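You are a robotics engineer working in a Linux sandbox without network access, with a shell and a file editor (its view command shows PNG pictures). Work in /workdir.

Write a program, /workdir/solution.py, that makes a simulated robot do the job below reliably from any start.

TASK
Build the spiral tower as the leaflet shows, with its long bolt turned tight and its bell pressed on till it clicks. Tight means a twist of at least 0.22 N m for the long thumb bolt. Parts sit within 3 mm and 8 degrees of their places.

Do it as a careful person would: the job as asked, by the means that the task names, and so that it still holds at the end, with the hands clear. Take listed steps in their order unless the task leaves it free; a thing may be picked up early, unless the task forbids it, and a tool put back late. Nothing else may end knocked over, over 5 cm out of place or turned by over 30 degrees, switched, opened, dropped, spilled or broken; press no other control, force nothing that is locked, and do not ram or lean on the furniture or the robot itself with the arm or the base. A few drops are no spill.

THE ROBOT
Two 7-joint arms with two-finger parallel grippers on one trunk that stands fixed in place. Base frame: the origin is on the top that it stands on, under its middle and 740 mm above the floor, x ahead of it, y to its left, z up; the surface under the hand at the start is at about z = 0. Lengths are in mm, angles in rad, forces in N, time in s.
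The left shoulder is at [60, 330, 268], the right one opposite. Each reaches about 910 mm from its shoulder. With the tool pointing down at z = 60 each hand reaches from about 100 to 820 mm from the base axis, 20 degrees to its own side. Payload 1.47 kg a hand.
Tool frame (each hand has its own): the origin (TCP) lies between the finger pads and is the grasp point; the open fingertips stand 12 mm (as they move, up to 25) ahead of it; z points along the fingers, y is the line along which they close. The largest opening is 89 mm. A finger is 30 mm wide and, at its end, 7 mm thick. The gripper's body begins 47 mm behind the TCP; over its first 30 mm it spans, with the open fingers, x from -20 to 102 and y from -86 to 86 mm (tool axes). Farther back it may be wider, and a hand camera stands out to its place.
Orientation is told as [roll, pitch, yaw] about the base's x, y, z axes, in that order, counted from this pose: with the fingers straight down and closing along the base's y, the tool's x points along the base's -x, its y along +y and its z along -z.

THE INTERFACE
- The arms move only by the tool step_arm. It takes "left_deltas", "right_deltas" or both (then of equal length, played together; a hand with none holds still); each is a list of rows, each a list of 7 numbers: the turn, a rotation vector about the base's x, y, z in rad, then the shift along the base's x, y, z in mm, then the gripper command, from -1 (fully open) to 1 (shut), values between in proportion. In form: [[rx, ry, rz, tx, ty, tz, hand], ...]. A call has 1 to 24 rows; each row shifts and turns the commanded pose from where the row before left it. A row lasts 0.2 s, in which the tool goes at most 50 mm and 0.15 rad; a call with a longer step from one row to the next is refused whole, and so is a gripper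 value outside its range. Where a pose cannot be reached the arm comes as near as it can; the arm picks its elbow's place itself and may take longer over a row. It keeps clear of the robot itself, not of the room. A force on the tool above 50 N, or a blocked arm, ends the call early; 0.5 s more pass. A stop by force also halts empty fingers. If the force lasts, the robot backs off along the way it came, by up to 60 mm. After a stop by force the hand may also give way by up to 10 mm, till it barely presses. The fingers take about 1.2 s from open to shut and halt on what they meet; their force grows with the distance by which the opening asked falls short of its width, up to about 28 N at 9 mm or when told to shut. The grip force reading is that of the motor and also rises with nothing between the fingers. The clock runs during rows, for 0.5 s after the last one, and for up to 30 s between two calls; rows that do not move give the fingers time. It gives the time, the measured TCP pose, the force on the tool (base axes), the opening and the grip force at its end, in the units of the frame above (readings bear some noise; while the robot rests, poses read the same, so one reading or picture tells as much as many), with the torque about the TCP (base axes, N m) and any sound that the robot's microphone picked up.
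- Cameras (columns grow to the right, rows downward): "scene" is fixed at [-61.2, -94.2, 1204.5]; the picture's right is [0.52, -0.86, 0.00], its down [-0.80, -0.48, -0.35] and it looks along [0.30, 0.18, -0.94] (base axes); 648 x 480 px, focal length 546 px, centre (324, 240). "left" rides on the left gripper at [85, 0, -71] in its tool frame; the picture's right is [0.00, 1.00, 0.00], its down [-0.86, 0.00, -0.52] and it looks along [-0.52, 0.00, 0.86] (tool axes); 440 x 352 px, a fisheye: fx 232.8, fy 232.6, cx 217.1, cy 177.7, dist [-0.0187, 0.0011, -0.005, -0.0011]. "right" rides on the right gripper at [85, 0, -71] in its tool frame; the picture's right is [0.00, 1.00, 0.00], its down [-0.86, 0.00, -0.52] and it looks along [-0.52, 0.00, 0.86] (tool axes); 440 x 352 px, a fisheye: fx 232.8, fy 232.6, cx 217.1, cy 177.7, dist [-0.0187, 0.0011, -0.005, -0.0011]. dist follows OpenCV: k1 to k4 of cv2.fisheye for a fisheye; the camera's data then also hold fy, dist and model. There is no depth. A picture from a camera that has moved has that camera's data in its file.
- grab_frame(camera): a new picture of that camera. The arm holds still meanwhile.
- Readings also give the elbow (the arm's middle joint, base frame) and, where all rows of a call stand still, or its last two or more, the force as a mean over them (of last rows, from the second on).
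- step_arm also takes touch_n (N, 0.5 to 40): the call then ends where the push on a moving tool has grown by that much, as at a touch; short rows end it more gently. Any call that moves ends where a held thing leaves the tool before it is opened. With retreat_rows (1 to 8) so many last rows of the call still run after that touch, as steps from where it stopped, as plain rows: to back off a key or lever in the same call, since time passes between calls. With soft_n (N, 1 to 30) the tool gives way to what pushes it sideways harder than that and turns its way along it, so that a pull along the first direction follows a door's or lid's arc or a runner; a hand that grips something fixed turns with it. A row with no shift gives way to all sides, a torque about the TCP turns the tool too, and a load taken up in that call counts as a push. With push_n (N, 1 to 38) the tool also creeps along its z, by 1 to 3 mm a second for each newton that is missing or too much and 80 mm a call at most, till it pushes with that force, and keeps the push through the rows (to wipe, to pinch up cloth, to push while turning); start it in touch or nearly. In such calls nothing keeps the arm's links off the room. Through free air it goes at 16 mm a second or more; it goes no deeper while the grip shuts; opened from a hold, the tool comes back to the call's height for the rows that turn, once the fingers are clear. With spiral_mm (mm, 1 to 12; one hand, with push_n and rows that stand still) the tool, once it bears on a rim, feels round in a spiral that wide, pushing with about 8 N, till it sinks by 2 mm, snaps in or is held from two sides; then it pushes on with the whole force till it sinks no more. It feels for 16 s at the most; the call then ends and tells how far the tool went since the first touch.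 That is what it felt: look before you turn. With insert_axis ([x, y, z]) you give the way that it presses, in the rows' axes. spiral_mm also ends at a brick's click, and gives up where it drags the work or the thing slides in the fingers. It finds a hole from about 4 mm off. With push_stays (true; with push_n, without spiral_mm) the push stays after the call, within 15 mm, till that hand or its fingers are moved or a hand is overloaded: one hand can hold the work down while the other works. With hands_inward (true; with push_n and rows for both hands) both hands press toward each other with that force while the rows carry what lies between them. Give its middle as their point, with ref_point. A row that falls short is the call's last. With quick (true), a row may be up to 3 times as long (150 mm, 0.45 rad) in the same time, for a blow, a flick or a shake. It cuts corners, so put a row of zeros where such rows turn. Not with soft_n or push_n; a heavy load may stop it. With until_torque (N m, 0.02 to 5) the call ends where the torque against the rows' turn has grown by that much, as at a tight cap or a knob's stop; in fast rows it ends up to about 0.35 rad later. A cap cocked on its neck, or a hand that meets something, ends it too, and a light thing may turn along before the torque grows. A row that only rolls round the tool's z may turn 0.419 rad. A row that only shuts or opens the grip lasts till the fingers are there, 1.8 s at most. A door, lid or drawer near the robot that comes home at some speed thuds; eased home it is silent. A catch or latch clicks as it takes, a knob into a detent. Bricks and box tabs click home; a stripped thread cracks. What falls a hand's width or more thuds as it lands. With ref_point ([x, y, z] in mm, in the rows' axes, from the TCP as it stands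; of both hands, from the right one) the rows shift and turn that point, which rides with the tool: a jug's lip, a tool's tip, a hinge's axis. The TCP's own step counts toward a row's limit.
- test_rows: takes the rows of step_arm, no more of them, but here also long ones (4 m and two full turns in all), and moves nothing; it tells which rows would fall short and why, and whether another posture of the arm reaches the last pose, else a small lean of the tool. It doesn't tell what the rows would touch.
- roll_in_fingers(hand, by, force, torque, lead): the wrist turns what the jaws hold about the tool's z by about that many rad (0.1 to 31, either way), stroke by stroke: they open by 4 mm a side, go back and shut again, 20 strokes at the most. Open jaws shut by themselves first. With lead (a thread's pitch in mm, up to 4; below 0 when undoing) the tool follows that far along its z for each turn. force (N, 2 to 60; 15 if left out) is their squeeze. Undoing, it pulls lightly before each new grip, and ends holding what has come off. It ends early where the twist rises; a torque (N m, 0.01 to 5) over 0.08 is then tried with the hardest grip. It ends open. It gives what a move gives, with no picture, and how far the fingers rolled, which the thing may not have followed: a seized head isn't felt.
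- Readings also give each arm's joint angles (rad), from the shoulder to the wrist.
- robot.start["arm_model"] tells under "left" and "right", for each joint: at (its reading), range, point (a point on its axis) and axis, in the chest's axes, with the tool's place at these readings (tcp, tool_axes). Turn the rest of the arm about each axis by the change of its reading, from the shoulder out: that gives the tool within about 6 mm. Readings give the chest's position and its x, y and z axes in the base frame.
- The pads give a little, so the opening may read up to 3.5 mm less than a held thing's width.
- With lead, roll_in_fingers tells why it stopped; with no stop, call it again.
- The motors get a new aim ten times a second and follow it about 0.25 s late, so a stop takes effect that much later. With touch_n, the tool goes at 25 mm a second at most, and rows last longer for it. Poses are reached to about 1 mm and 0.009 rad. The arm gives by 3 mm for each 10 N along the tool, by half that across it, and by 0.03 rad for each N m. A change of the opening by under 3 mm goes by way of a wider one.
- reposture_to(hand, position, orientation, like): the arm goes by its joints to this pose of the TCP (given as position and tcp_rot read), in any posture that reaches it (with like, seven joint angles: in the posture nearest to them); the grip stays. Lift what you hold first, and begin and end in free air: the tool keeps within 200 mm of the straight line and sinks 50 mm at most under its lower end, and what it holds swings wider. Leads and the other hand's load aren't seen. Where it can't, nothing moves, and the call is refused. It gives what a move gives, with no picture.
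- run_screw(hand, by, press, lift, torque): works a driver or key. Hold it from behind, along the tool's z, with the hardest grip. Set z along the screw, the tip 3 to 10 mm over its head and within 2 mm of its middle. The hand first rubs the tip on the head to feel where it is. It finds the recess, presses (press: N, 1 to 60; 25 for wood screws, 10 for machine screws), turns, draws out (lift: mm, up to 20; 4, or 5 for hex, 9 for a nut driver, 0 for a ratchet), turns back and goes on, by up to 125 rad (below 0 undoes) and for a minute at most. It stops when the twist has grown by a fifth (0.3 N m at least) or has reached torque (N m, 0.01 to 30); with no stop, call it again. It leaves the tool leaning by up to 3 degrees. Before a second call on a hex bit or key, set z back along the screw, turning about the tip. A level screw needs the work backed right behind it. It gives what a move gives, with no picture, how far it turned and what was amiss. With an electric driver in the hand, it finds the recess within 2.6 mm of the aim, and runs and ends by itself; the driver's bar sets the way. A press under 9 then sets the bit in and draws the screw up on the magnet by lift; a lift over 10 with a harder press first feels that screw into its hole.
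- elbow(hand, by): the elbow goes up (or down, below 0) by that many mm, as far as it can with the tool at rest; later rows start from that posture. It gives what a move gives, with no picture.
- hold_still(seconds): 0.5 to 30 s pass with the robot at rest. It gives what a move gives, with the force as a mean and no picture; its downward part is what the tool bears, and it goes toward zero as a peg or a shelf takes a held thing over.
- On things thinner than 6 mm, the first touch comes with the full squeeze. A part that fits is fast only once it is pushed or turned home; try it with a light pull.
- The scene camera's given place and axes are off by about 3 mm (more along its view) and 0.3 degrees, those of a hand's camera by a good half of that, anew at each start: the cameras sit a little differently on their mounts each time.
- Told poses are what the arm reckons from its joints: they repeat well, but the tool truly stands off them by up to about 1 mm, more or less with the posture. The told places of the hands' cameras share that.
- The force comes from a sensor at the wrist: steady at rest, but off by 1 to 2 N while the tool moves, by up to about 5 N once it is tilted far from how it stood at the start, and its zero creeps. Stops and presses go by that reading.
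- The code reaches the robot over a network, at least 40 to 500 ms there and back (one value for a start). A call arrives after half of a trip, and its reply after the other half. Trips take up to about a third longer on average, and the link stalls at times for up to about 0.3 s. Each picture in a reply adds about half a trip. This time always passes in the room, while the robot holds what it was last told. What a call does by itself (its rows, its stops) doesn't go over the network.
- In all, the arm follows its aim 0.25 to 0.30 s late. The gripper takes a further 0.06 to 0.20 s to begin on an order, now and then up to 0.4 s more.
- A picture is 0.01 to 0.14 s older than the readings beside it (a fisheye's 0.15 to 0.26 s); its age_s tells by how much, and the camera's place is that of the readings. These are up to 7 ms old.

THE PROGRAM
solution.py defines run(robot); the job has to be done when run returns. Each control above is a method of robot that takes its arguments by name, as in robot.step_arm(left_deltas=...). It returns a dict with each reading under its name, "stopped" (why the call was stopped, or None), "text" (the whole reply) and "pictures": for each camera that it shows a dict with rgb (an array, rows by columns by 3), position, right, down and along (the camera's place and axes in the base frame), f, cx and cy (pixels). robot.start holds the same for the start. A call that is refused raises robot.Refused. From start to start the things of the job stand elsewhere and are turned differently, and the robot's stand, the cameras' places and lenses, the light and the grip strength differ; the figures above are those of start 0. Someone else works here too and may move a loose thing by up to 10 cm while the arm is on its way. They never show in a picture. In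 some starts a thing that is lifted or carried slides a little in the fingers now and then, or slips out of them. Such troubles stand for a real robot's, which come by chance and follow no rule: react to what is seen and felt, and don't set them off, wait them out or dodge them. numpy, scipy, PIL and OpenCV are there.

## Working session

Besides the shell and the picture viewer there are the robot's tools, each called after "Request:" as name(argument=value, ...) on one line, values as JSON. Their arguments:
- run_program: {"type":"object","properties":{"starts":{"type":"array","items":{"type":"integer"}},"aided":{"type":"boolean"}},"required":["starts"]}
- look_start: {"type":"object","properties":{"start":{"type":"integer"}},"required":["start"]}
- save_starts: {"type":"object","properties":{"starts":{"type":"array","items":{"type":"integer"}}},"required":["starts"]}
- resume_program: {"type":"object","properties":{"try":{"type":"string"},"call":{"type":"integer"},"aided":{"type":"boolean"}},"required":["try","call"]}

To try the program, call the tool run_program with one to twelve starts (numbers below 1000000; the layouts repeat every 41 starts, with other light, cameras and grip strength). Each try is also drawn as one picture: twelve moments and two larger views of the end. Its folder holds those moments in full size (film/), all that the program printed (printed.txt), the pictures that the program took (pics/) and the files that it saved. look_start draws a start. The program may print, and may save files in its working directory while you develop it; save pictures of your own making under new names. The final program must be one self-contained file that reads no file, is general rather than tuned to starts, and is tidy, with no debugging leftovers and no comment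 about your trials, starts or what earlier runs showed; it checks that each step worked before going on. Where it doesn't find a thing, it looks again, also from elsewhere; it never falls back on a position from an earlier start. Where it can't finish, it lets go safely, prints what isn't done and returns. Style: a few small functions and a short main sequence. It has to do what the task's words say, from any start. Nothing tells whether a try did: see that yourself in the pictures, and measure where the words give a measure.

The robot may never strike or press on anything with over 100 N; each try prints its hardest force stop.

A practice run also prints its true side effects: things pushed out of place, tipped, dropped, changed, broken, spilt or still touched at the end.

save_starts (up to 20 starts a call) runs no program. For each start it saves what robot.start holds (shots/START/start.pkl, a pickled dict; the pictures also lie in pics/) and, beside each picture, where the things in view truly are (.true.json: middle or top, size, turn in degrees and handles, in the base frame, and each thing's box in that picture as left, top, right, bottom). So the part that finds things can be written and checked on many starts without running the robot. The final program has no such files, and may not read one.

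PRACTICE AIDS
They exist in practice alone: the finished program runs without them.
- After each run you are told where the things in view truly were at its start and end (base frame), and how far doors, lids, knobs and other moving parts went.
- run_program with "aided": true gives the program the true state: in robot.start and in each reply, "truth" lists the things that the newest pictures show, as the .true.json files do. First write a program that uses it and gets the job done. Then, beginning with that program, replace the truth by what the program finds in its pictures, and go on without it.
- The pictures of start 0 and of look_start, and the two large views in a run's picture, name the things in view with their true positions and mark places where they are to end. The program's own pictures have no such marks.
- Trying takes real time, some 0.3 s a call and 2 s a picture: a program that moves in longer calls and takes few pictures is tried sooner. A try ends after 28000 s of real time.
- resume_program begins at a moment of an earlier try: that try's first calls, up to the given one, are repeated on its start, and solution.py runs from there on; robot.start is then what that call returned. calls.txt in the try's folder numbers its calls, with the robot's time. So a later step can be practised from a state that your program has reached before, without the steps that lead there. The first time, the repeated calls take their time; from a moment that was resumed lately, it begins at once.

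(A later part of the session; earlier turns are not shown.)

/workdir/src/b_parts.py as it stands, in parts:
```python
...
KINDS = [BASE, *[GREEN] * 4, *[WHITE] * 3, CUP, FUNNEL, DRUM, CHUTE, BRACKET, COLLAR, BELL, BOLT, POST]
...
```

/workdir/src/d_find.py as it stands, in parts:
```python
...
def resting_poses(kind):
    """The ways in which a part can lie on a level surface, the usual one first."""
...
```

View /workdir/runs/019_start0/film.png

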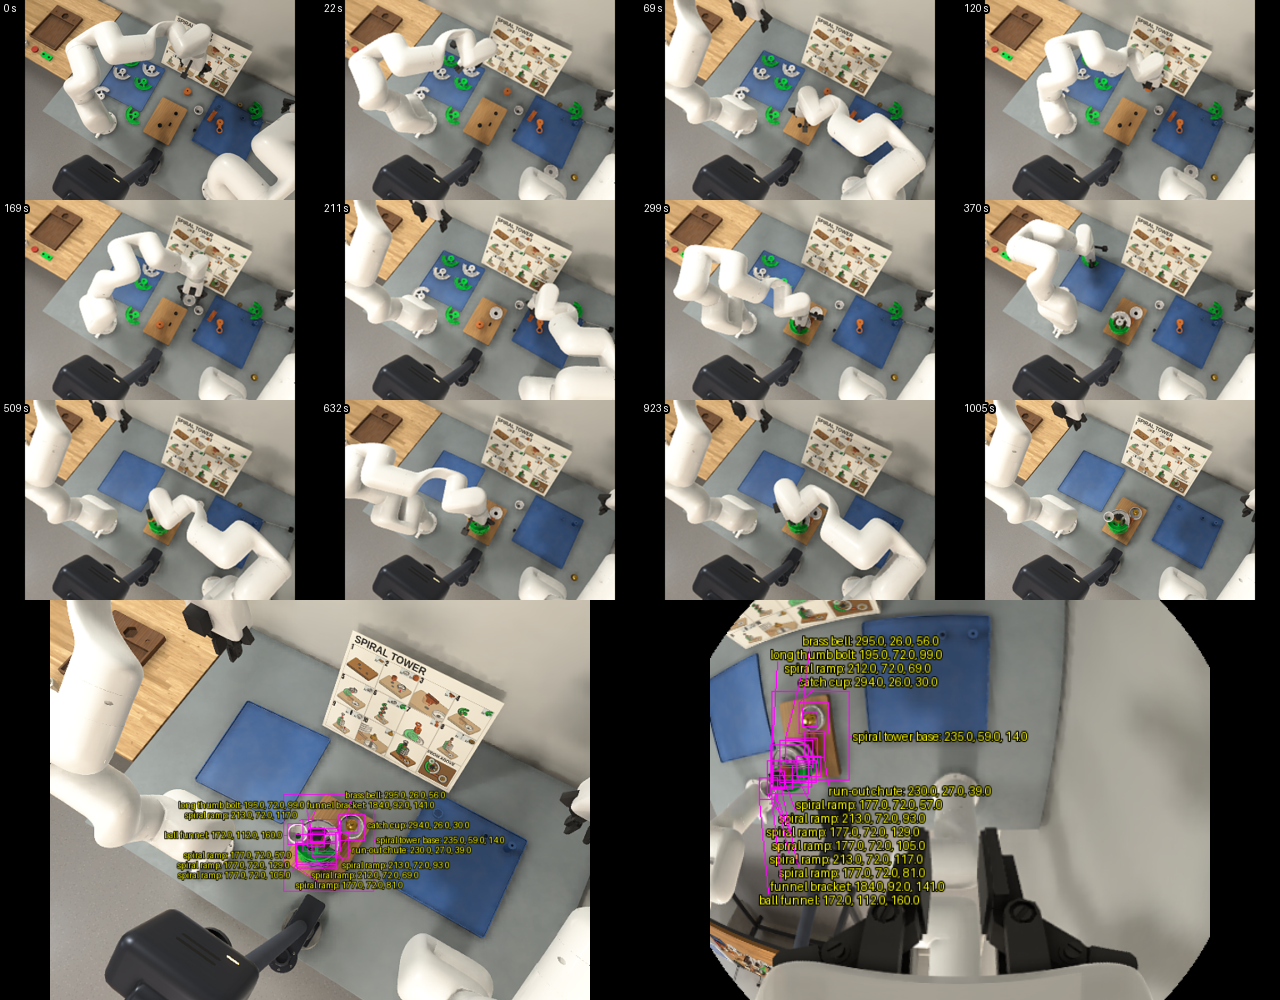

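```bash
cd /workdir; W=220 ./lg 019_start7 | awk '$1>=160 && $1<=215' | head -70
```

```text
165 296/410 down None [-0.13 -0.18 -0.47  0.    0.    0.  ] [-0.2 -0.5  0.3]
166 298/411 gripped 73.6
168 299/415 locate white ramp [0.7  0.63 0.68 0.61] [478.96 329.02   4.03] [-0.89 -0.61  0.03 -0.   -0.   -0.01] #21
170 304/419   > reposture_to ['head pan, tilt: [0.178, 1.077]', 'stopped (left hand): the held thing left the tool; the commanded pose is now the measured one']
170 304/419 TROUBLE stopped (left hand): the held thing left the tool; the commanded pose is now the measured one
171 306/421   > step_arm ['head pan, tilt: [0.178, 1.077]']
176 314/429 white [('white r', 437, 321, 14, 43), ('white r', 439, 323, 10, 39), ('white r', 429, 312, 39, 33), ('white r', 436, 308, 39, 22)]
188 335/467 examine white ramp 16 0.71 888 [437.85 322.06  15.05] [0.   0.01 1.  ] #22
188 335/467 examine white ramp 16 0.71 940 [437.85 322.06  15.05] [0.   0.01 1.  ] #23
188 335/467 examine white ramp 16 0.65 929 [437.85 322.06  15.05] [0.   0.01 1.  ] #24
188 335/468 plan left 3.39 True 22 [ 0.    0.   37.31] [ 0.  0. -1.] [201.15 140.64  58.01] 1.0
192 358/483 locate white ramp [0.63 0.58 0.61 0.56] [431.28 304.61   3.99] [ 0.41  0.   -0.29  0.01 -0.    0.01] #25
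192 358/483 plan left 2.92 True 22 [ 0.    0.   37.17] [-0.  0. -1.] [201.15 140.64  58.01] 1.0
196 366/488 down None [ 0.42  0.38 -0.26 -0.01 -0.01 -0.  ] [-0.1 -0.8  0.7]
197 368/489 gripped 22.1
199 369/492 locate white ramp [0.6  0.55 0.58 0.53] [432.04 304.54   4.  ] [ 0.76 -0.07  0.01 -0.    0.   -0.01] #26
203 374/499 in hand 22.1 0.56 [ 0.24  0.22  0.35 -0.    0.    0.  ] #27
203 374/499 base 0.78 344 [-0.24  0.59 -0.37]
203 374/499 aim 0.69 742 [0.46 0.03 0.06] #28
208 382/512 insert stopped in row 11 (left hand): the force on the tool changed [ 0.16 -0.46  0.25 -0.   -0.01  0.01] [-1.3  0.4  2.3]
212 386/519 base 0.77 461 [-0.1  -0.35  0.03]
212 386/519 after [0.62 0.42 0.22] 0.62 [-0.89 -0.84  1.65 -0.02  0.    0.  ] #29
212 386/519 === step 5 green ramp
212 386/519 plan right 3.33 True 22 [ 0.    0.   37.16] [ 0.  0. -1.] [200.82 141.12  69.98] 1.0
```

```bash
cd /workdir && W=220 ./lg 019_start7 | awk '$1>=262 && $1<=430' | grep -v examine | head -70
```

```text
264 472/620 locate green ramp [0.71 0.66 0.7  0.64] [ 382.93 -136.49    4.02] [ 0.87  0.46  0.01 -0.    0.    0.02] #40
264 472/621 plan right 2.62 True 22 [-0.   -0.   37.17] [-0. -0. -1.] [200.65 141.46  93.94] 1.0
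271 483/629 down None [-0.03 -0.42  0.12  0.   -0.    0.  ] [ 0.5  0.4 -0.2]
272 485/631 gripped 22.1
274 486/635 locate green ramp [0.66 0.61 0.65 0.6 ] [ 382.62 -137.4     4.03] [-0.31 -0.92  0.02 -0.    0.   -0.  ] #41
276 489/639   > reposture_to ['head pan, tilt: [0.178, 1.077]', 'stopped (right hand): the held thing left the tool; the commanded pose is now the measured one']
276 489/639 TROUBLE stopped (right hand): the held thing left the tool; the commanded pose is now the measured one
277 491/641   > step_arm ['head pan, tilt: [0.178, 1.077]']
282 502/653 green [('green r', 364, -138, 10, 61), ('green r', 363, -138, 14, 58)]
291 522/698 plan left 2.32 False 73.2 [-13.54  12.8   -5.53] [-0.06 -0.07  1.  ] [387.8    9.49  21.04] -1.0
296 558/723 locate green ramp [0.64 0.61 0.63 0.6 ] [ 381.77 -135.38   25.05] [-0.58  1.54 -1.37  0.    0.    0.01] #45
296 558/734 plan left 1.68 False 73.2 [-13.54  12.8   -5.53] [-0.06 -0.07  1.  ] [387.7    9.57  21.05] -1.0
301 578/746 down None [ 0.35 -0.04  0.46 -0.    0.    0.  ] [-0.7 -0.2  1.4]
302 580/749 gripped 73.9
304 581/753 locate green ramp [0.56 0.54 0.54 0.52] [ 379.37 -134.14   25.07] [-2.39  1.24  0.02  0.    0.   -0.04] #46
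308 586/760 in hand 73.9 0.6 [ 0.54  0.13  0.31  0.01  0.03 -0.01] #47
310 592/767 lay stopped in row 7 (left hand): the force on the too [ 0.47 -0.27  0.8  -0.   -0.    0.  ]
316 602/778 green [('green r', 380, -5, 6, 63), ('green r', 380, -4, 10, 60), ('green r', 369, -20, 35, 12)]
328 630/829 plan left 2.25 False 73.2 [-18.6    1.1   -5.53] [-0.   -0.09  1.  ] [387.35  10.47  20.02] -1.0
333 663/851 locate green ramp [0.68 0.64 0.65 0.62] [390.4   10.24  20.02] [-0.21  0.23  1.28  0.    0.   -0.03] #51
333 663/865 plan left 1.64 False 73.2 [-18.6    1.1   -5.53] [-0.   -0.09  1.  ] [387.7   10.22  20.03] -1.0
339 685/880 down None [-0.33  0.24  0.27  0.    0.    0.  ] [-1.  -0.6  0.8]
340 687/882 gripped 73.0
342 688/885 locate green ramp [0.46 0.5  0.45 0.49] [387.84   9.89  20.98] [-2.56 -0.35  0.96  0.05  0.02  0.02] #52
347 693/894 in hand 73.0 0.57 [ 0.06 -0.08 -0.1   0.02  0.01 -0.01] #53
349 699/899 lay stopped in row 7 (left hand): the force on the too [ 0.33  0.68  2.02 -0.    0.    0.  ]
355 709/910 green [('green r', 379, -6, 6, 62), ('green r', 378, -5, 10, 60), ('green r', 355, -12, 35, 13), ('green r', 349, 0, 35, 8)]
367 737/964 plan left 2.22 False 73.2 [-18.6    1.1   -5.53] [-0.   -0.09  1.  ] [387.79  10.31  20.13] -1.0
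372 771/989 locate green ramp [0.68 0.64 0.66 0.62] [390.19   8.76  20.13] [-0.13  0.19  1.57  0.    0.   -0.04] #57
372 771/1002 plan left 1.63 False 73.2 [-18.6    1.1   -5.53] [-0.   -0.09  1.  ] [388.2    9.99  20.13] -1.0
376 792/1014 down None [-0.    0.03 -0.16  0.   -0.    0.  ] [-1.2 -0.7  1. ]
377 794/1016 gripped 73.3
379 795/1019 locate green ramp [0.49 0.5  0.47 0.49] [387.31   8.84  20.52] [-2.89  0.08  0.4   0.05  0.02  0.03] #58
384 801/1027 in hand 73.3 0.55 [-0.1  -0.32  0.34  0.02 -0.01 -0.  ] #59
386 806/1032 lay stopped in row 6 (left hand): the force on the too [ 0.09  0.22  2.01 -0.    0.01  0.  ]
392 816/1043 green [('green r', 379, -6, 6, 62), ('green r', 379, -5, 10, 59), ('green r', 352, 4, 35, 10), ('green r', 366, -18, 35, 9)]
404 844/1093 plan left 2.25 False 73.2 [-18.6    1.1   -5.53] [-0.   -0.09  1.  ] [388.17   9.87  20.07] -1.0
409 879/1119 locate green ramp [0.67 0.64 0.66 0.63] [389.82   8.84  20.07] [-1.17  0.96  1.33  0.    0.    0.01] #63
409 879/1131 plan left 1.6 False 73.2 [-18.6    1.1   -5.53] [-0.   -0.09  1.  ] [388.08   9.94  20.08] -1.0
416 902/1150 down None [ 0.58 -0.29 -0.21  0.    0.   -0.  ] [-1.4 -0.9  0.9]
417 904/1152 gripped 73.0
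419 905/1155 locate green ramp [0.49 0.49 0.47 0.48] [387.39   8.37  20.79] [-2.43 -0.47  0.72  0.06  0.   -0.  ] #64
424 910/1164 in hand 73.0 0.56 [ 0.01 -0.14 -0.35  0.01  0.01 -0.  ] #65
426 916/1171 lay stopped in row 6 (left hand): the force on the too [ 0.49  0.19  1.31  0.   -0.    0.  ]
```

```bash
cd /workdir && W=200 ./lg 019_start1 | awk '$1>=520' | grep -v -e '^[0-9]* [0-9/]* base' | head -70; echo; W=200 ./lg 019_start5 | awk '$1>=120 && $1<=160' | grep -v -e '^[0-9]* [0-9/]* base'; echo;  W=200 ./lg 019_start8 | awk '$1>=95 && $1<=130' | grep -v -e '^[0-9]* [0-9/]* base'
```

```text
520 899/1550 black [('bell po', 382, -1, 10, 34)]
532 924/1581 examine bell post 10 0.41 147 [382.18  -1.6   10.85] [ 0.96 -0.29 -0.01] #85
532 924/1581 examine bell post 10 0.54 146 [382.18  -1.6   10.85] [ 0.96 -0.29 -0.01] #86
532 924/1581 examine bell post 10 0.46 147 [382.18  -1.6   10.85] [ 0.96 -0.29 -0.01] #87
532 924/1583 plan left 5.37 False 13.5 [22.46  0.   31.  ] [-0.91 -0.   -0.42] [380.    -0.     3.96] 1.0
537 937/1597 locate bell post [0.6  0.57 0.59 0.56] [362.17   4.53  11.12] [ 0.21 -0.06 -0.05 -0.   -0.    0.  ] #88
537 937/1598 plan left 4.7 False 13.5 [22.51 -0.   30.99] [-0.91  0.   -0.42] [380.    -0.     3.96] 1.0
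541 944/1606 down None [ 0.17 -0.59  0.03  0.    0.   -0.  ] [-1.5 -0.4 -1.1]
542 946/1607 gripped 13.5
544 947/1610 locate bell post [0.41 0.38 0.4  0.36] [361.62   4.4   11.12] [-0.54 -0.13  0.   -0.   -0.   -0.  ] #89
545 948/1613 REFUSED reposture_to it found no way there; nothing moved
549 955/1625 in hand 13.5 0.55 [ 0.34  0.13 -1.36 -0.01  0.    0.  ] #90
551 960/1631 lay stopped in row 7 (left hand): the force on the too [ 0.02 -0.58 -0.67  0.    0.    0.  ]
553 962/1635 plan right 1.76 True 13.5 [ 0.    0.   45.95] [ 0.  0. -1.] [ 369.05 -130.18   14.85] 1.0
559 973/1646 locate bell post [0.6  0.56 0.59 0.54] [379.7   -0.34   4.  ] [-0.3  -0.34  0.04  0.   -0.   -0.  ] #91
559 973/1647 plan right 1.07 True 13.5 [-0.   -0.   45.95] [ 0. -0. -1.] [ 369.05 -130.18   14.85] 1.0
566 983/1656 down None [ 0.5  -0.86 -0.55 -0.01  0.    0.  ] [0.7 0.3 0.3]
567 984/1657 gripped 13.5
569 985/1660 locate bell post [0.42 0.37 0.41 0.36] [380.09  -0.28   4.  ] [ 0.39  0.06 -0.   -0.    0.    0.01] #92
573 990/1667 in hand 13.5 0.46 [-0.23 -0.08 -0.01  0.    0.   -0.  ] #93
573 990/1667 aim 0.75 408 [-0.01  0.01 -0.  ] #94
575 995/1677 insert stopped in row 14 (right hand): the force on the tool change [ 0.    0.15 -0.2  -0.    0.   -0.  ] [0.5 0.2 1. ]
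579 998/1682 after [0.52 0.21 0.11] 0.52 [ 0.1  -0.1  -0.86 -0.   -0.    0.  ] #95
579 998/1682 === step 15 funnel
579 998/1683 plan left 2.33 True 48.5 [ 0.    0.   45.14] [ 0. -0. -1.] [ 303.36 -262.69  143.31] 1.0
585 1008/1692 locate funnel [0.81 0.76 0.8  0.75] [ 175.41 -141.79   -0.01] [-0.16  0.83 -0.01 -0.   -0.    0.02] #96
585 1008/1692 plan left 1.68 True 48.5 [ 0.    0.   45.14] [-0. -0. -1.] [ 303.36 -262.69  143.31] 1.0
589 1015/1698 down None [ 0.69 -0.51  0.07  0.    0.    0.  ] [-0.9  0.1  0. ]
590 1017/1700 gripped 47.1
592 1018/1702 locate funnel [0.71 0.66 0.69 0.65] [ 175.58 -141.98   -0.02] [ 0.17 -0.18 -0.01  0.   -0.    0.  ] #97
597 1024/1714 in hand 47.1 0.5 [-0.25  0.08 -0.54  0.   -0.   -0.  ] #98
597 1024/1714 slid 0.51 [-1.36 -0.13  1.51 -0.   -0.01  0.  ] #99
597 1024/1715 aim 0.62 254 [ 0.12 -0.37 -0.43] #100
602 1030/1725 insert stopped in row 7 (left hand): the force on the tool changed  [-0.02 -0.15  6.73 -0.    0.    0.  ] [-1.8  1.  -0.1]
603 1040/1777   > step_arm ['the left tool went since the first touch: [-4.8, 2.5, 0.1]', 'head pan, tilt: [-0.415, 1.07]', 'stopped in row 2 (left hand): it sank and bears again, or is held from two 
603 1040/1777 spiral [-5.43  1.44  0.25 -0.02  0.01 -0.  ]
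604 1041/1781   > step_arm ['head pan, tilt: [-0.415, 1.07]']
607 1043/1784 after [0.68 0.36 0.38] 0.68 [-0.55  0.83 -0.34  0.   -0.    0.  ] #101
607 1043/1784 === step 16 bell
607 1043/1785 plan right 1.97 True 12.2 [ 0.    0.   44.42] [-0.  0. -1.] [ 367.75 -131.63   42.2 ] 1.0
612 1052/1792 locate bell [ 0.01 -0.04 -0.01 -0.06] [ 422.57 -540.59    4.  ] [-5.17 -4.76  0.   -0.    0.   -0.  ] #102
616 1059/1799 brass [('bell', 425, -489, 18, 54), ('bell', 424, -484, 18, 47), ('bell', 426, -477, 15, 39)]
625 1076/1818 examine bell 10 0.72 134 [ 425.89 -484.41   17.36] [-0.01  0.01  1.  ] #103
625 1076/1818 examine bell 10 0.64 134 [ 425.89 -484.41   17.36] [-0.01  0.01  1.  ] #104
625 1076/1818 examine bell 10 0.77 133 [ 425.89 -484.41   17.36] [-0.01  0.01  1.  ] #105
625 1076/1819 plan right 1.79 True 12.2 [ 0.   -0.   44.42] [-0. -0. -1.] [ 367.75 -131.63   42.2 ] 1.0
629 1084/1825 locate bell [0.73 0.65 0.7  0.63] [ 425.91 -484.71    4.  ] [-0.12 -0.18  1.39  0.01  0.01 -0.  ] #106
629 1084/1826 plan right 1.3 True 12.2 [ 0.    0.   44.42] [-0.  0. -1.] [ 367.75 -131.63   42.2 ] 1.0
634 1091/1832 down None [-1.   -0.39  0.48  0.   -0.    0.  ] [0.4 0.4 0.3]
635 1093/1834 gripped 11.7
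637 1094/1836 locate bell [0.67 0.61 0.65 0.6 ] [ 425.21 -485.07    4.  ] [-0.7  -0.36  0.   -0.   -0.    0.02] #107
642 1101/1847 in hand 11.7 0.42 [ 0.36 -0.36 -0.28  0.01  0.01 -0.  ] #108
642 1101/1847 slid 0.51 [-4.83  0.21  8.98  0.01  0.09 -0.  ] #109
642 1101/1847 TROUBLE the bell has slid in the fingers
648 1109/1856 in hand 11.7 0.57 [ 0.07  0.27 -0.56  0.01 -0.01  0.  ] #110
650 1113/1862 lay None [ 0.05 -0.38 -1.06  0.    0.   -0.  ]
652 1116/1865 plan left 2.15 True 12.2 [ 0.    0.   44.42] [ 0.  0. -1.] [ 367.75 -131.63   42.2 ] 1.0
657 1124/1873 locate bell [0.62 0.58 0.6  0.56] [381.66   1.28   4.  ] [ 1.66  1.28  0.04 -0.   -0.    0.01] #111
657 1124/1874 plan left 1.5 True 12.2 [ 0.   -0.   44.42] [ 0. -0. -1.] [ 367.75 -131.63   42.2 ] 1.0
661 1131/1880 down None [-0.76  0.52  0.48  0.   -0.01  0.  ] [-1.5  0.1 -0.1]
662 1132/1882 gripped 12.0
664 1133/1884 locate bell [0.59 0.52 0.57 0.51] [379.54   1.28   4.  ] [-2.12  0.01 -0.   -0.    0.   -0.01] #112
668 1138/1891 in hand 12.0 0.5 [ 0.06 -0.3  -0.94  0.01  0.01 -0.  ] #113
668 1138/1891 aim 0.46 45 [ 0.08  0.42 -0.01] #114
673 1147/1912   > step_arm ['head pan, tilt: [-0.415, 1.07]', 'heard: snap']
673 1147/1912 insert None [ 0.92 -2.68 -4.29 -0.   -0.01 -0.  ] [-5.7  5.  19.8]
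674 1148/1917   > step_arm ['head pan, tilt: [-0.415, 1.07]']
679 1152/1926 after [0.58 0.29 0.17] 0.58 [ 0.26 -0.06  0.15 -0.01  0.   -0.  ] #115
679 1152/1926 === step 17 end

124 227/313 insert stopped in row 11 (right hand): the force on the tool change [-0.08 -0.19  0.22 -0.01  0.    0.01] [-0.1  0.1  0.8]
128 230/317 after [0.85 0.67 0.41] 0.85 [-0.09 -0.18 -0.38 -0.01  0.01  0.  ] #12
128 230/317 === step 2 chute
128 230/317 plan right 4.17 True 21 [-15.     0.    39.98] [ 0.  0. -1.] [ 287.76 -199.71   21.81] 1.0
132 236/323 locate chute [0.63 0.59 0.61 0.59 0.6  0.56] [ 397.31 -734.34   -0.  ] [-0.78  0.78 -0.    0.   -0.   -0.  ] #13
132 236/323 plan right 1.84 True 21 [-12.     0.    39.98] [-0.  0. -1.] [ 287.76 -199.71   21.81] 1.0
138 245/329 down None [ 0.66 -0.45 -0.18 -0.    0.   -0.  ] [-0.1  0.2  0.2]
139 247/331 gripped 0.0
141 248/333 locate chute [ 0.06  0.01  0.05  0.01  0.03 -0.02] [ 400.5  -731.29    0.  ] [3.19 3.06 0.   0.   0.   0.11] #14
141 248/333 TROUBLE the fingers missed the chute
147 257/340 orange [('chute', 312, -691, 17, 52), ('chute', 309, -684, 24, 40), ('chute', 308, -691, 14, 38), ('chute', 305, -695, 10, 25), ('chute', 305, -694, 10, 22)]
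158 278/363 examine chute 16 0.63 366 [ 312.44 -691.92   17.35] [0.01 0.01 1.  ] #15
158 278/363 examine chute 16 0.61 365 [ 312.44 -691.92   17.35] [0.01 0.01 1.  ] #16
158 278/363 examine chute 16 0.61 365 [ 312.44 -691.92   17.35] [0.01 0.01 1.  ] #17
158 278/363 plan right 2.68 True 21 [-3.    0.   39.98] [-0.  0. -1.] [ 287.76 -199.71   21.81] 1.0

95 164/258 insert stopped in row 11 (right hand): the force on the tool change [-0.12  0.11  0.07  0.   -0.    0.  ] [-0.1 -0.3  1. ]
99 166/262 after [0.56 0.3  0.16] 0.56 [ 0.13 -0.06  0.64 -0.01  0.    0.02] #7
99 166/262 === step 1 catch cup
99 166/265 plan right 3.23 False 68.5 [ 1.66  2.88 22.43] [-0.13 -0.22 -0.97] [380.  -0.   0.] 1.0
103 175/272 locate catch cup [0.8  0.76 0.79 0.74] [ 438.51 -554.34   -0.03] [-0.26  0.29 -0.02  0.   -0.   -0.  ] #8
103 175/275 plan right 2.55 False 68.5 [ 1.66  2.88 22.45] [-0.13 -0.22 -0.97] [380.  -0.   0.] 1.0
107 183/282 down stopped in row 6 (right hand): the force on the to [ 0.79 -0.12 10.48  0.   -0.    0.01] [ 0.4 -0.2 -0.2]
107 183/282 TROUBLE the fingers met something at the catch cup
112 190/290 white [('catch c', 383, -515, 7, 77), ('catch c', 383, -515, 7, 75)]
123 211/318 examine catch cup 10 0.83 517 [ 383.16 -516.08    7.47] [-0.01  0.01  1.  ] #9
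123 211/318 examine catch cup 10 0.82 519 [ 383.16 -516.08    7.47] [-0.01  0.01  1.  ] #10
123 211/318 examine catch cup 10 0.86 511 [ 383.16 -516.08    7.47] [-0.01  0.01  1.  ] #11
123 211/319 plan right 2.62 True 68.5 [-0.    0.   21.86] [-0.  0. -1.] [213.53  39.25  21.74] 1.0
127 224/329 locate catch cup [0.84 0.79 0.82 0.77] [ 382.82 -515.91   -0.02] [-0.4   0.22  0.01  0.01  0.01  0.01] #12
127 224/330 plan right 1.93 True 68.5 [ 0.    0.   21.86] [ 0. -0. -1.] [213.53  39.25  21.74] 1.0
```

```bash
cd /workdir && cat sub.py sim.py dev.py | head -90; cat kv.py
```

```text
def sub(f,*pairs):
    f='/workdir/'+f; s=open(f).read()
    for a,b in pairs:
        assert a in s,(f,a); s=s.replace(a,b)
    open(f,'w').write(s)
def between(f,a,b,new):
    f='/workdir/'+f; s=open(f).read(); i=s.index(a); j=s.index(b,i) if b else len(s); open(f,'w').write(s[:i]+new+s[j:])
"""offline planner test: a kinematic robot with perfect sight. sim.py [starts]"""
from dev import *
import dev, kv, traceback
G=dev.__dict__; LOG=[]
def nt(*a,keep=None): LOG.append(a)
G['note']=nt
class Fake:
    class Refused(Exception): pass
    def __init__(s,n):
        s.start=pickle.load(open(f'/workdir/shots/{n}/start.pkl','rb')); s.st=dict(s.start); s.calls=0
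        s.arms={k:Arm(s,k) for k in ('left','right')}; s.held={}
    def put(s,side,T,q=None):
        a=s.arms[side]; a.T=T; q=a.solve(T) if q is None else q
        if q is not None: a.q=np.array(q)
        s.st[side+'_position']=T[:3,3].copy(); s.st[side+'_tcp_rot']=Rotation.from_matrix((T@DOWN)[:3,:3]).as_euler('xyz'); s.st[side+'_joint angles']=a.q; s.calls+=1
        return dict(s.st)
    def step_arm(s,left_deltas=None,right_deltas=None,**k):
        side='left' if left_deltas else 'right'; T=s.arms[side].T
        for r in left_deltas or right_deltas: T=nudged(T,np.r_[r[3:6],r[:3]])
        s.st[side+'_gripper_width']=max((1-r[6])*44.5,s.held.get(side,0)); return s.put(side,T)
    def reposture_to(s,hand,position,orientation,like): return s.put(hand,pose(*position,*orientation[::-1])@DOWN,like)
    def roll_in_fingers(s,hand,**k): return dict(s.st,stopped='torque asked')
KT={'spiral tower base':BASE,'foot drum':DRUM,'catch cup':CUP,'run-out chute':CHUTE,'funnel bracket':BRACKET,'brass collar':COLLAR,'ball funnel':FUNNEL,'bell post':POST,'long thumb bolt':BOLT,'brass bell':BELL}
def scene(b,n):
    ramps=[GREEN,WHITE]*4
    for t in TRUTH[n]:
        k=ramps.pop(0) if t['name']=='spiral ramp' and len(ramps)>1 else KT.get(t['name'])
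        if k is None: continue
        R=pose(yaw=np.radians(t['yaw']))
        if k is BOLT: R=pose(yaw=np.radians(t['yaw']-90))@pose(pitch=np.radians(85))@pose(yaw=PI)
        mid=(k.shape.corners.min(0)+k.shape.corners.max(0))/2; T=pose(*t['centre'][:2])@R@pose(*-mid)
        T=raised(T,(4 if t['foot_top_z'][0]>2 or t['tilt'] else 0)-apply(T,k.shape.corners)[:,2].min())
        b.parts.append(Part(k,T))
    b.base=[p for p in b.parts if p.kind is BASE][0]; P=np.concatenate([p.tris.reshape(-1,3) for p in b.parts])
    right=border([Plan(View(b.robot.start['pictures']['right'],b.arms[1],[hand_tris(b.arms[1].T,89),ROBOT]))],1,-440,-1000); right=right or -470; y=b.base.middle[1]+20
    near=P[abs(P[:,1]-y)<205]; x=np.clip(near[:,0].max()+5,480,540)
    for dy in (0,-20,20,-40,40,-60,60,-90,90):
        near=P[abs(P[:,1]-y-dy)<205]
        if near[:,0].max()<545: y+=dy; x=np.clip(near[:,0].max()+5,480,545); break
    b.walls=Walls(right,right+1245,max(P[:,0].max()+25,670)); b.fixtures=[apply(pose(x,y),LEAFLET)]
def test(n,ckp=None):
    r=Fake(n if not ckp else int(n.split('start')[1])%41); b=Bench(r); LOG.clear(); out=[]
    if ckp:
        import ck; o=ck.load(n,0); b.parts,b.base,b.walls,b.fixtures=o.parts,o.base,o.walls,o.fixtures
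    else: scene(b,n)
    def pick_(bench,move,part):
        arm=move.arm; arm.move(part.T@move.hold); r.held[arm.side]=move.width; arm.grip(0); part.tried.append(move)
        arm.load,part.origin,part.held,part.width=part,part.T,inv(move.hold),arm.width
        tilt=np.degrees(np.arccos(-arm.T[2,2].clip(-1,1)))
        if not move.seats or (tilt>5 and part.kind is not BOLT): out.append(f'{"" if move.seats else "~"}{part.kind.name.split()[-1]}{move.width:.0f}/{tilt:.0f}')
    def release_(arm,real=G['_release']): r.held[arm.side]=0; real(arm)
    def insert_(arm,seat): arm.move(seat@inv(arm.load.held)); return True
    G.update(pick=pick_,release=release_,insert=insert_,sight_load=lambda b,a:(None,False),aim=lambda b,a,rec,place:b.base.T@place,is_seated=lambda *a:True)
    b.locate=lambda a,p,s:1; b.look=lambda a:None; b.track_base=lambda v:None
    t0=time.time()
    for i,step in enumerate(STEPS):
        if not any(p.kind is step[0] and not p.step for p in b.parts): continue
        try:
            for a in b.arms: a.barred=[]
            G['fit'](b,step)
            if step[0] is BOLT: G['tighten'](b)
            if any(a.barred for a in b.arms): out.append('BARRED%d'%i); print([l for l in LOG if l[0]=='NoWay'][-1:])
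        except Exception as e:
            p=[p for p in b.parts if p.kind is step[0] and not p.step]; p=min(p,key=lambda p:norm(p.middle-b.base.middle)) if p else b.base
            print([l for l in LOG if l[0]=='NoWay'][-1:]); out.append(f'FAIL {i} {step[0].name} {p.middle[:2].round()} {e!r}')
            if not isinstance(e,Trouble): traceback.print_exc()
            if p is not b.base: p.T,p.step,p.lost=b.base.T@step[2],step,False
            for a in b.arms: a.load=None; r.held[a.side]=0; a.read(r.put(a.side,a.home))
    print(n,f'{time.time()-t0:.0f}s',*out,flush=True); return b
G['_release']=G['release']
if __name__=='__main__':
    for n in sys.argv[1:] or map(str,range(31)): test(int(n)) if n.isdigit() else test(n,True)
"""offline helpers: loads the sources and survey data"""
import pickle,glob,os,time,sys
for f in sorted(glob.glob('/workdir/src/*.py')): exec(compile(open(f).read(),f,'exec'))
import vlib
def note(*a,keep=None):
    if os.environ.get("DBG"): print(*a)
np.set_printoptions(precision=2,suppress=True,linewidth=170)
TRUTH=pickle.load(open('/workdir/truth.pkl','rb'))
def surveys():
    return {int(f.split('start')[1].split('/')[0]):[c for _,c,_,_ in pickle.load(open(f,'rb'))] for f in sorted(glob.glob('/workdir/runs/00[78]_*/survey.pkl'))}
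NAMES={'base':'spiral tower base','chute':'run-out chute','green ramp':'spiral ramp','white ramp':'spiral ramp','thumb bolt':'long thumb bolt','funnel':'ball funnel','bell':'brass bell'}
"""kv.py RUN i j k ... [half=60] [raw] -> tmp/k.png"""
from dev import *
KN={k.name:k for k in KINDS}
def kept(run):
    return pickle.load(open(glob.glob(f'/workdir/runs/{run}/kept.pkl')[0],'rb'))
def view_of(k):
    lens,frame,hidden=k[:3]; v=View_(lens,np.eye(4),[h.astype(float) for h in hidden]); v.frame=frame; return v
def crop(v,shapes,half=None,n=380,ctr=None):
    pts=np.concatenate([v.project(apply(T,s.corners)) for s,T in shapes[:1]])
    c=(pts.min(0)+pts.max(0))/2 if ctr is None else v.project(np.array(ctr,float)); h=half or max(np.ptp(pts,axis=0).max()*.62,25)
    sc=n/2/h; M=np.array([[sc,0,n/2-sc*c[0]],[0,sc,n/2-sc*c[1]]])
    im=vlib.gam(cv2.warpAffine(np.ascontiguousarray(v.lens['rgb'][...,::-1]),M,(n,n),flags=cv2.INTER_CUBIC),.75); ov=im.copy()
    for s,T in shapes:
        for p in v.project(apply(T,s.points[v.edges(s,T)])): cv2.circle(ov,tuple(int(x) for x in M@[*p,1]),1,(255,0,255),-1)
    return im,ov
import json
CAMF=np.eye(4); CAMF[:3,:3]=np.array([[0,1,0],[-.857,0,-.515],[-.515,0,.857]]).T; CAMF[:3,3]=CAMERA
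def pic(f,w=89,M=np.eye(4)):
    c={k:(np.array(v) if isinstance(v,list) else v) for k,v in json.load(open(f[:-4]+'.json')).items()}; c['rgb']=cv2.imread(f)[...,::-1].copy()
    v=View_(c,M); v.hidden=[hand_tris(v.told@inv(CAMF),w),ROBOT]; return v
def pics(run): return [f for f in sorted(glob.glob(f'/workdir/runs/{run}/pics/*.png')) if not f.split('/')[-1].startswith('000')]
if __name__=='__main__':
    K=kept(sys.argv[1]); half=[float(a[5:]) for a in sys.argv if a.startswith('half=')]; ims=[]
    for i in [int(a) for a in sys.argv[2:] if a.isdigit()]:
        v=view_of(K[i]); im,ov=crop(v,[(KN[K[i][3]].shape,K[i][4])],half[0] if half else None)
        cv2.putText(ov,str(i),(5,15),0,.5,(0,255,255)); ims+=[ov] if 'ov' in sys.argv else [im] if 'raw' in sys.argv else [im,ov]
    cv2.imwrite('/workdir/tmp/k.png',vlib.grid(ims,min(4,len(ims))))
```

```bash
cd /workdir && OMP_NUM_THREADS=1 python - <<'E'
from ck import *
np.set_printoptions(precision=2,suppress=True)
for k in dict.fromkeys(KINDS):
    print(k.name,[ (np.round(np.degrees(np.arccos(np.clip(r[2,2],-1,1)))), r[2,:2].round(1).tolist()) for r in resting_poses(k)])
E
grep -h 'left the tool' runs/01[0-9]*/log.txt | grep TROUBLE | wc -l; for f in runs/01[1-9]*/log.txt; do awk -v f=$f '/gripped/{g=$2; w=$4} /plan /{p=$0} /TROUBLE.*(left the tool|slipped)/{print f, g, $2, "w="w}' $f; done
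```

```text
base [(np.float64(0.0), [0.0, 0.0]), (np.float64(180.0), [0.0, -0.0]), (np.float64(90.0), [0.0, 1.0]), (np.float64(90.0), [0.0, -1.0]), (np.float64(90.0), [1.0, 0.0]), (np.float64(90.0), [-1.0, -0.0]), (np.float64(90.0), [0.8, 0.6]), (np.float64(90.0), [-0.8, 0.6]), (np.float64(90.0), [0.8, -0.6]), (np.float64(90.0), [-0.8, -0.6])]
green ramp [(np.float64(0.0), [0.0, 0.0]), (np.float64(174.0), [0.0, 0.1]), (np.float64(90.0), [-0.9, 0.3]), (np.float64(90.0), [-0.9, -0.3]), (np.float64(90.0), [1.0, 0.1])]
white ramp [(np.float64(0.0), [0.0, 0.0]), (np.float64(174.0), [0.0, 0.1]), (np.float64(90.0), [-0.9, 0.3]), (np.float64(90.0), [-0.9, -0.3]), (np.float64(90.0), [1.0, 0.1])]
catch cup [(np.float64(0.0), [0.0, 0.0]), (np.float64(180.0), [0.0, 0.0]), (np.float64(90.0), [1.0, 0.0])]
funnel [(np.float64(0.0), [0.0, 0.0]), (np.float64(180.0), [0.0, 0.0]), (np.float64(56.0), [0.8, 0.0])]
foot drum [(np.float64(0.0), [0.0, 0.0]), (np.float64(180.0), [0.0, 0.0]), (np.float64(90.0), [1.0, 0.0])]
chute [(np.float64(0.0), [0.0, 0.0]), (np.float64(89.0), [0.0, 1.0]), (np.float64(89.0), [0.0, -1.0]), (np.float64(176.0), [-0.1, -0.0]), (np.float64(60.0), [0.9, 0.0])]
funnel bracket [(np.float64(0.0), [0.0, 0.0]), (np.float64(180.0), [0.0, 0.0]), (np.float64(90.0), [-0.8, -0.5]), (np.float64(90.0), [0.9, 0.5]), (np.float64(90.0), [-0.4, 0.9])]
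brass collar [(np.float64(0.0), [0.0, 0.0]), (np.float64(180.0), [0.0, 0.0]), (np.float64(90.0), [1.0, 0.0])]
bell [(np.float64(0.0), [0.0, 0.0]), (np.float64(116.0), [0.9, 0.0]), (np.float64(180.0), [0.0, 0.0])]
thumb bolt [(np.float64(85.0), [1.0, 0.0]), (np.float64(180.0), [0.0, 0.0]), (np.float64(0.0), [0.0, 0.0])]
bell post [(np.float64(0.0), [0.0, 0.0]), (np.float64(90.0), [1.0, 0.0]), (np.float64(180.0), [0.0, 0.0])]
5
runs/013_start12/log.txt 586/848 592/855 w=22.0
runs/013_start2/log.txt 369/554 376/567 w=22.0
runs/017_start1/log.txt 607/837 610/853 w=33.6
runs/017_start7/log.txt 298/423 303/427 w=73.6
runs/019_start7/log.txt 298/411 304/419 w=73.6
runs/019_start7/log.txt 485/631 489/639 w=22.1
```

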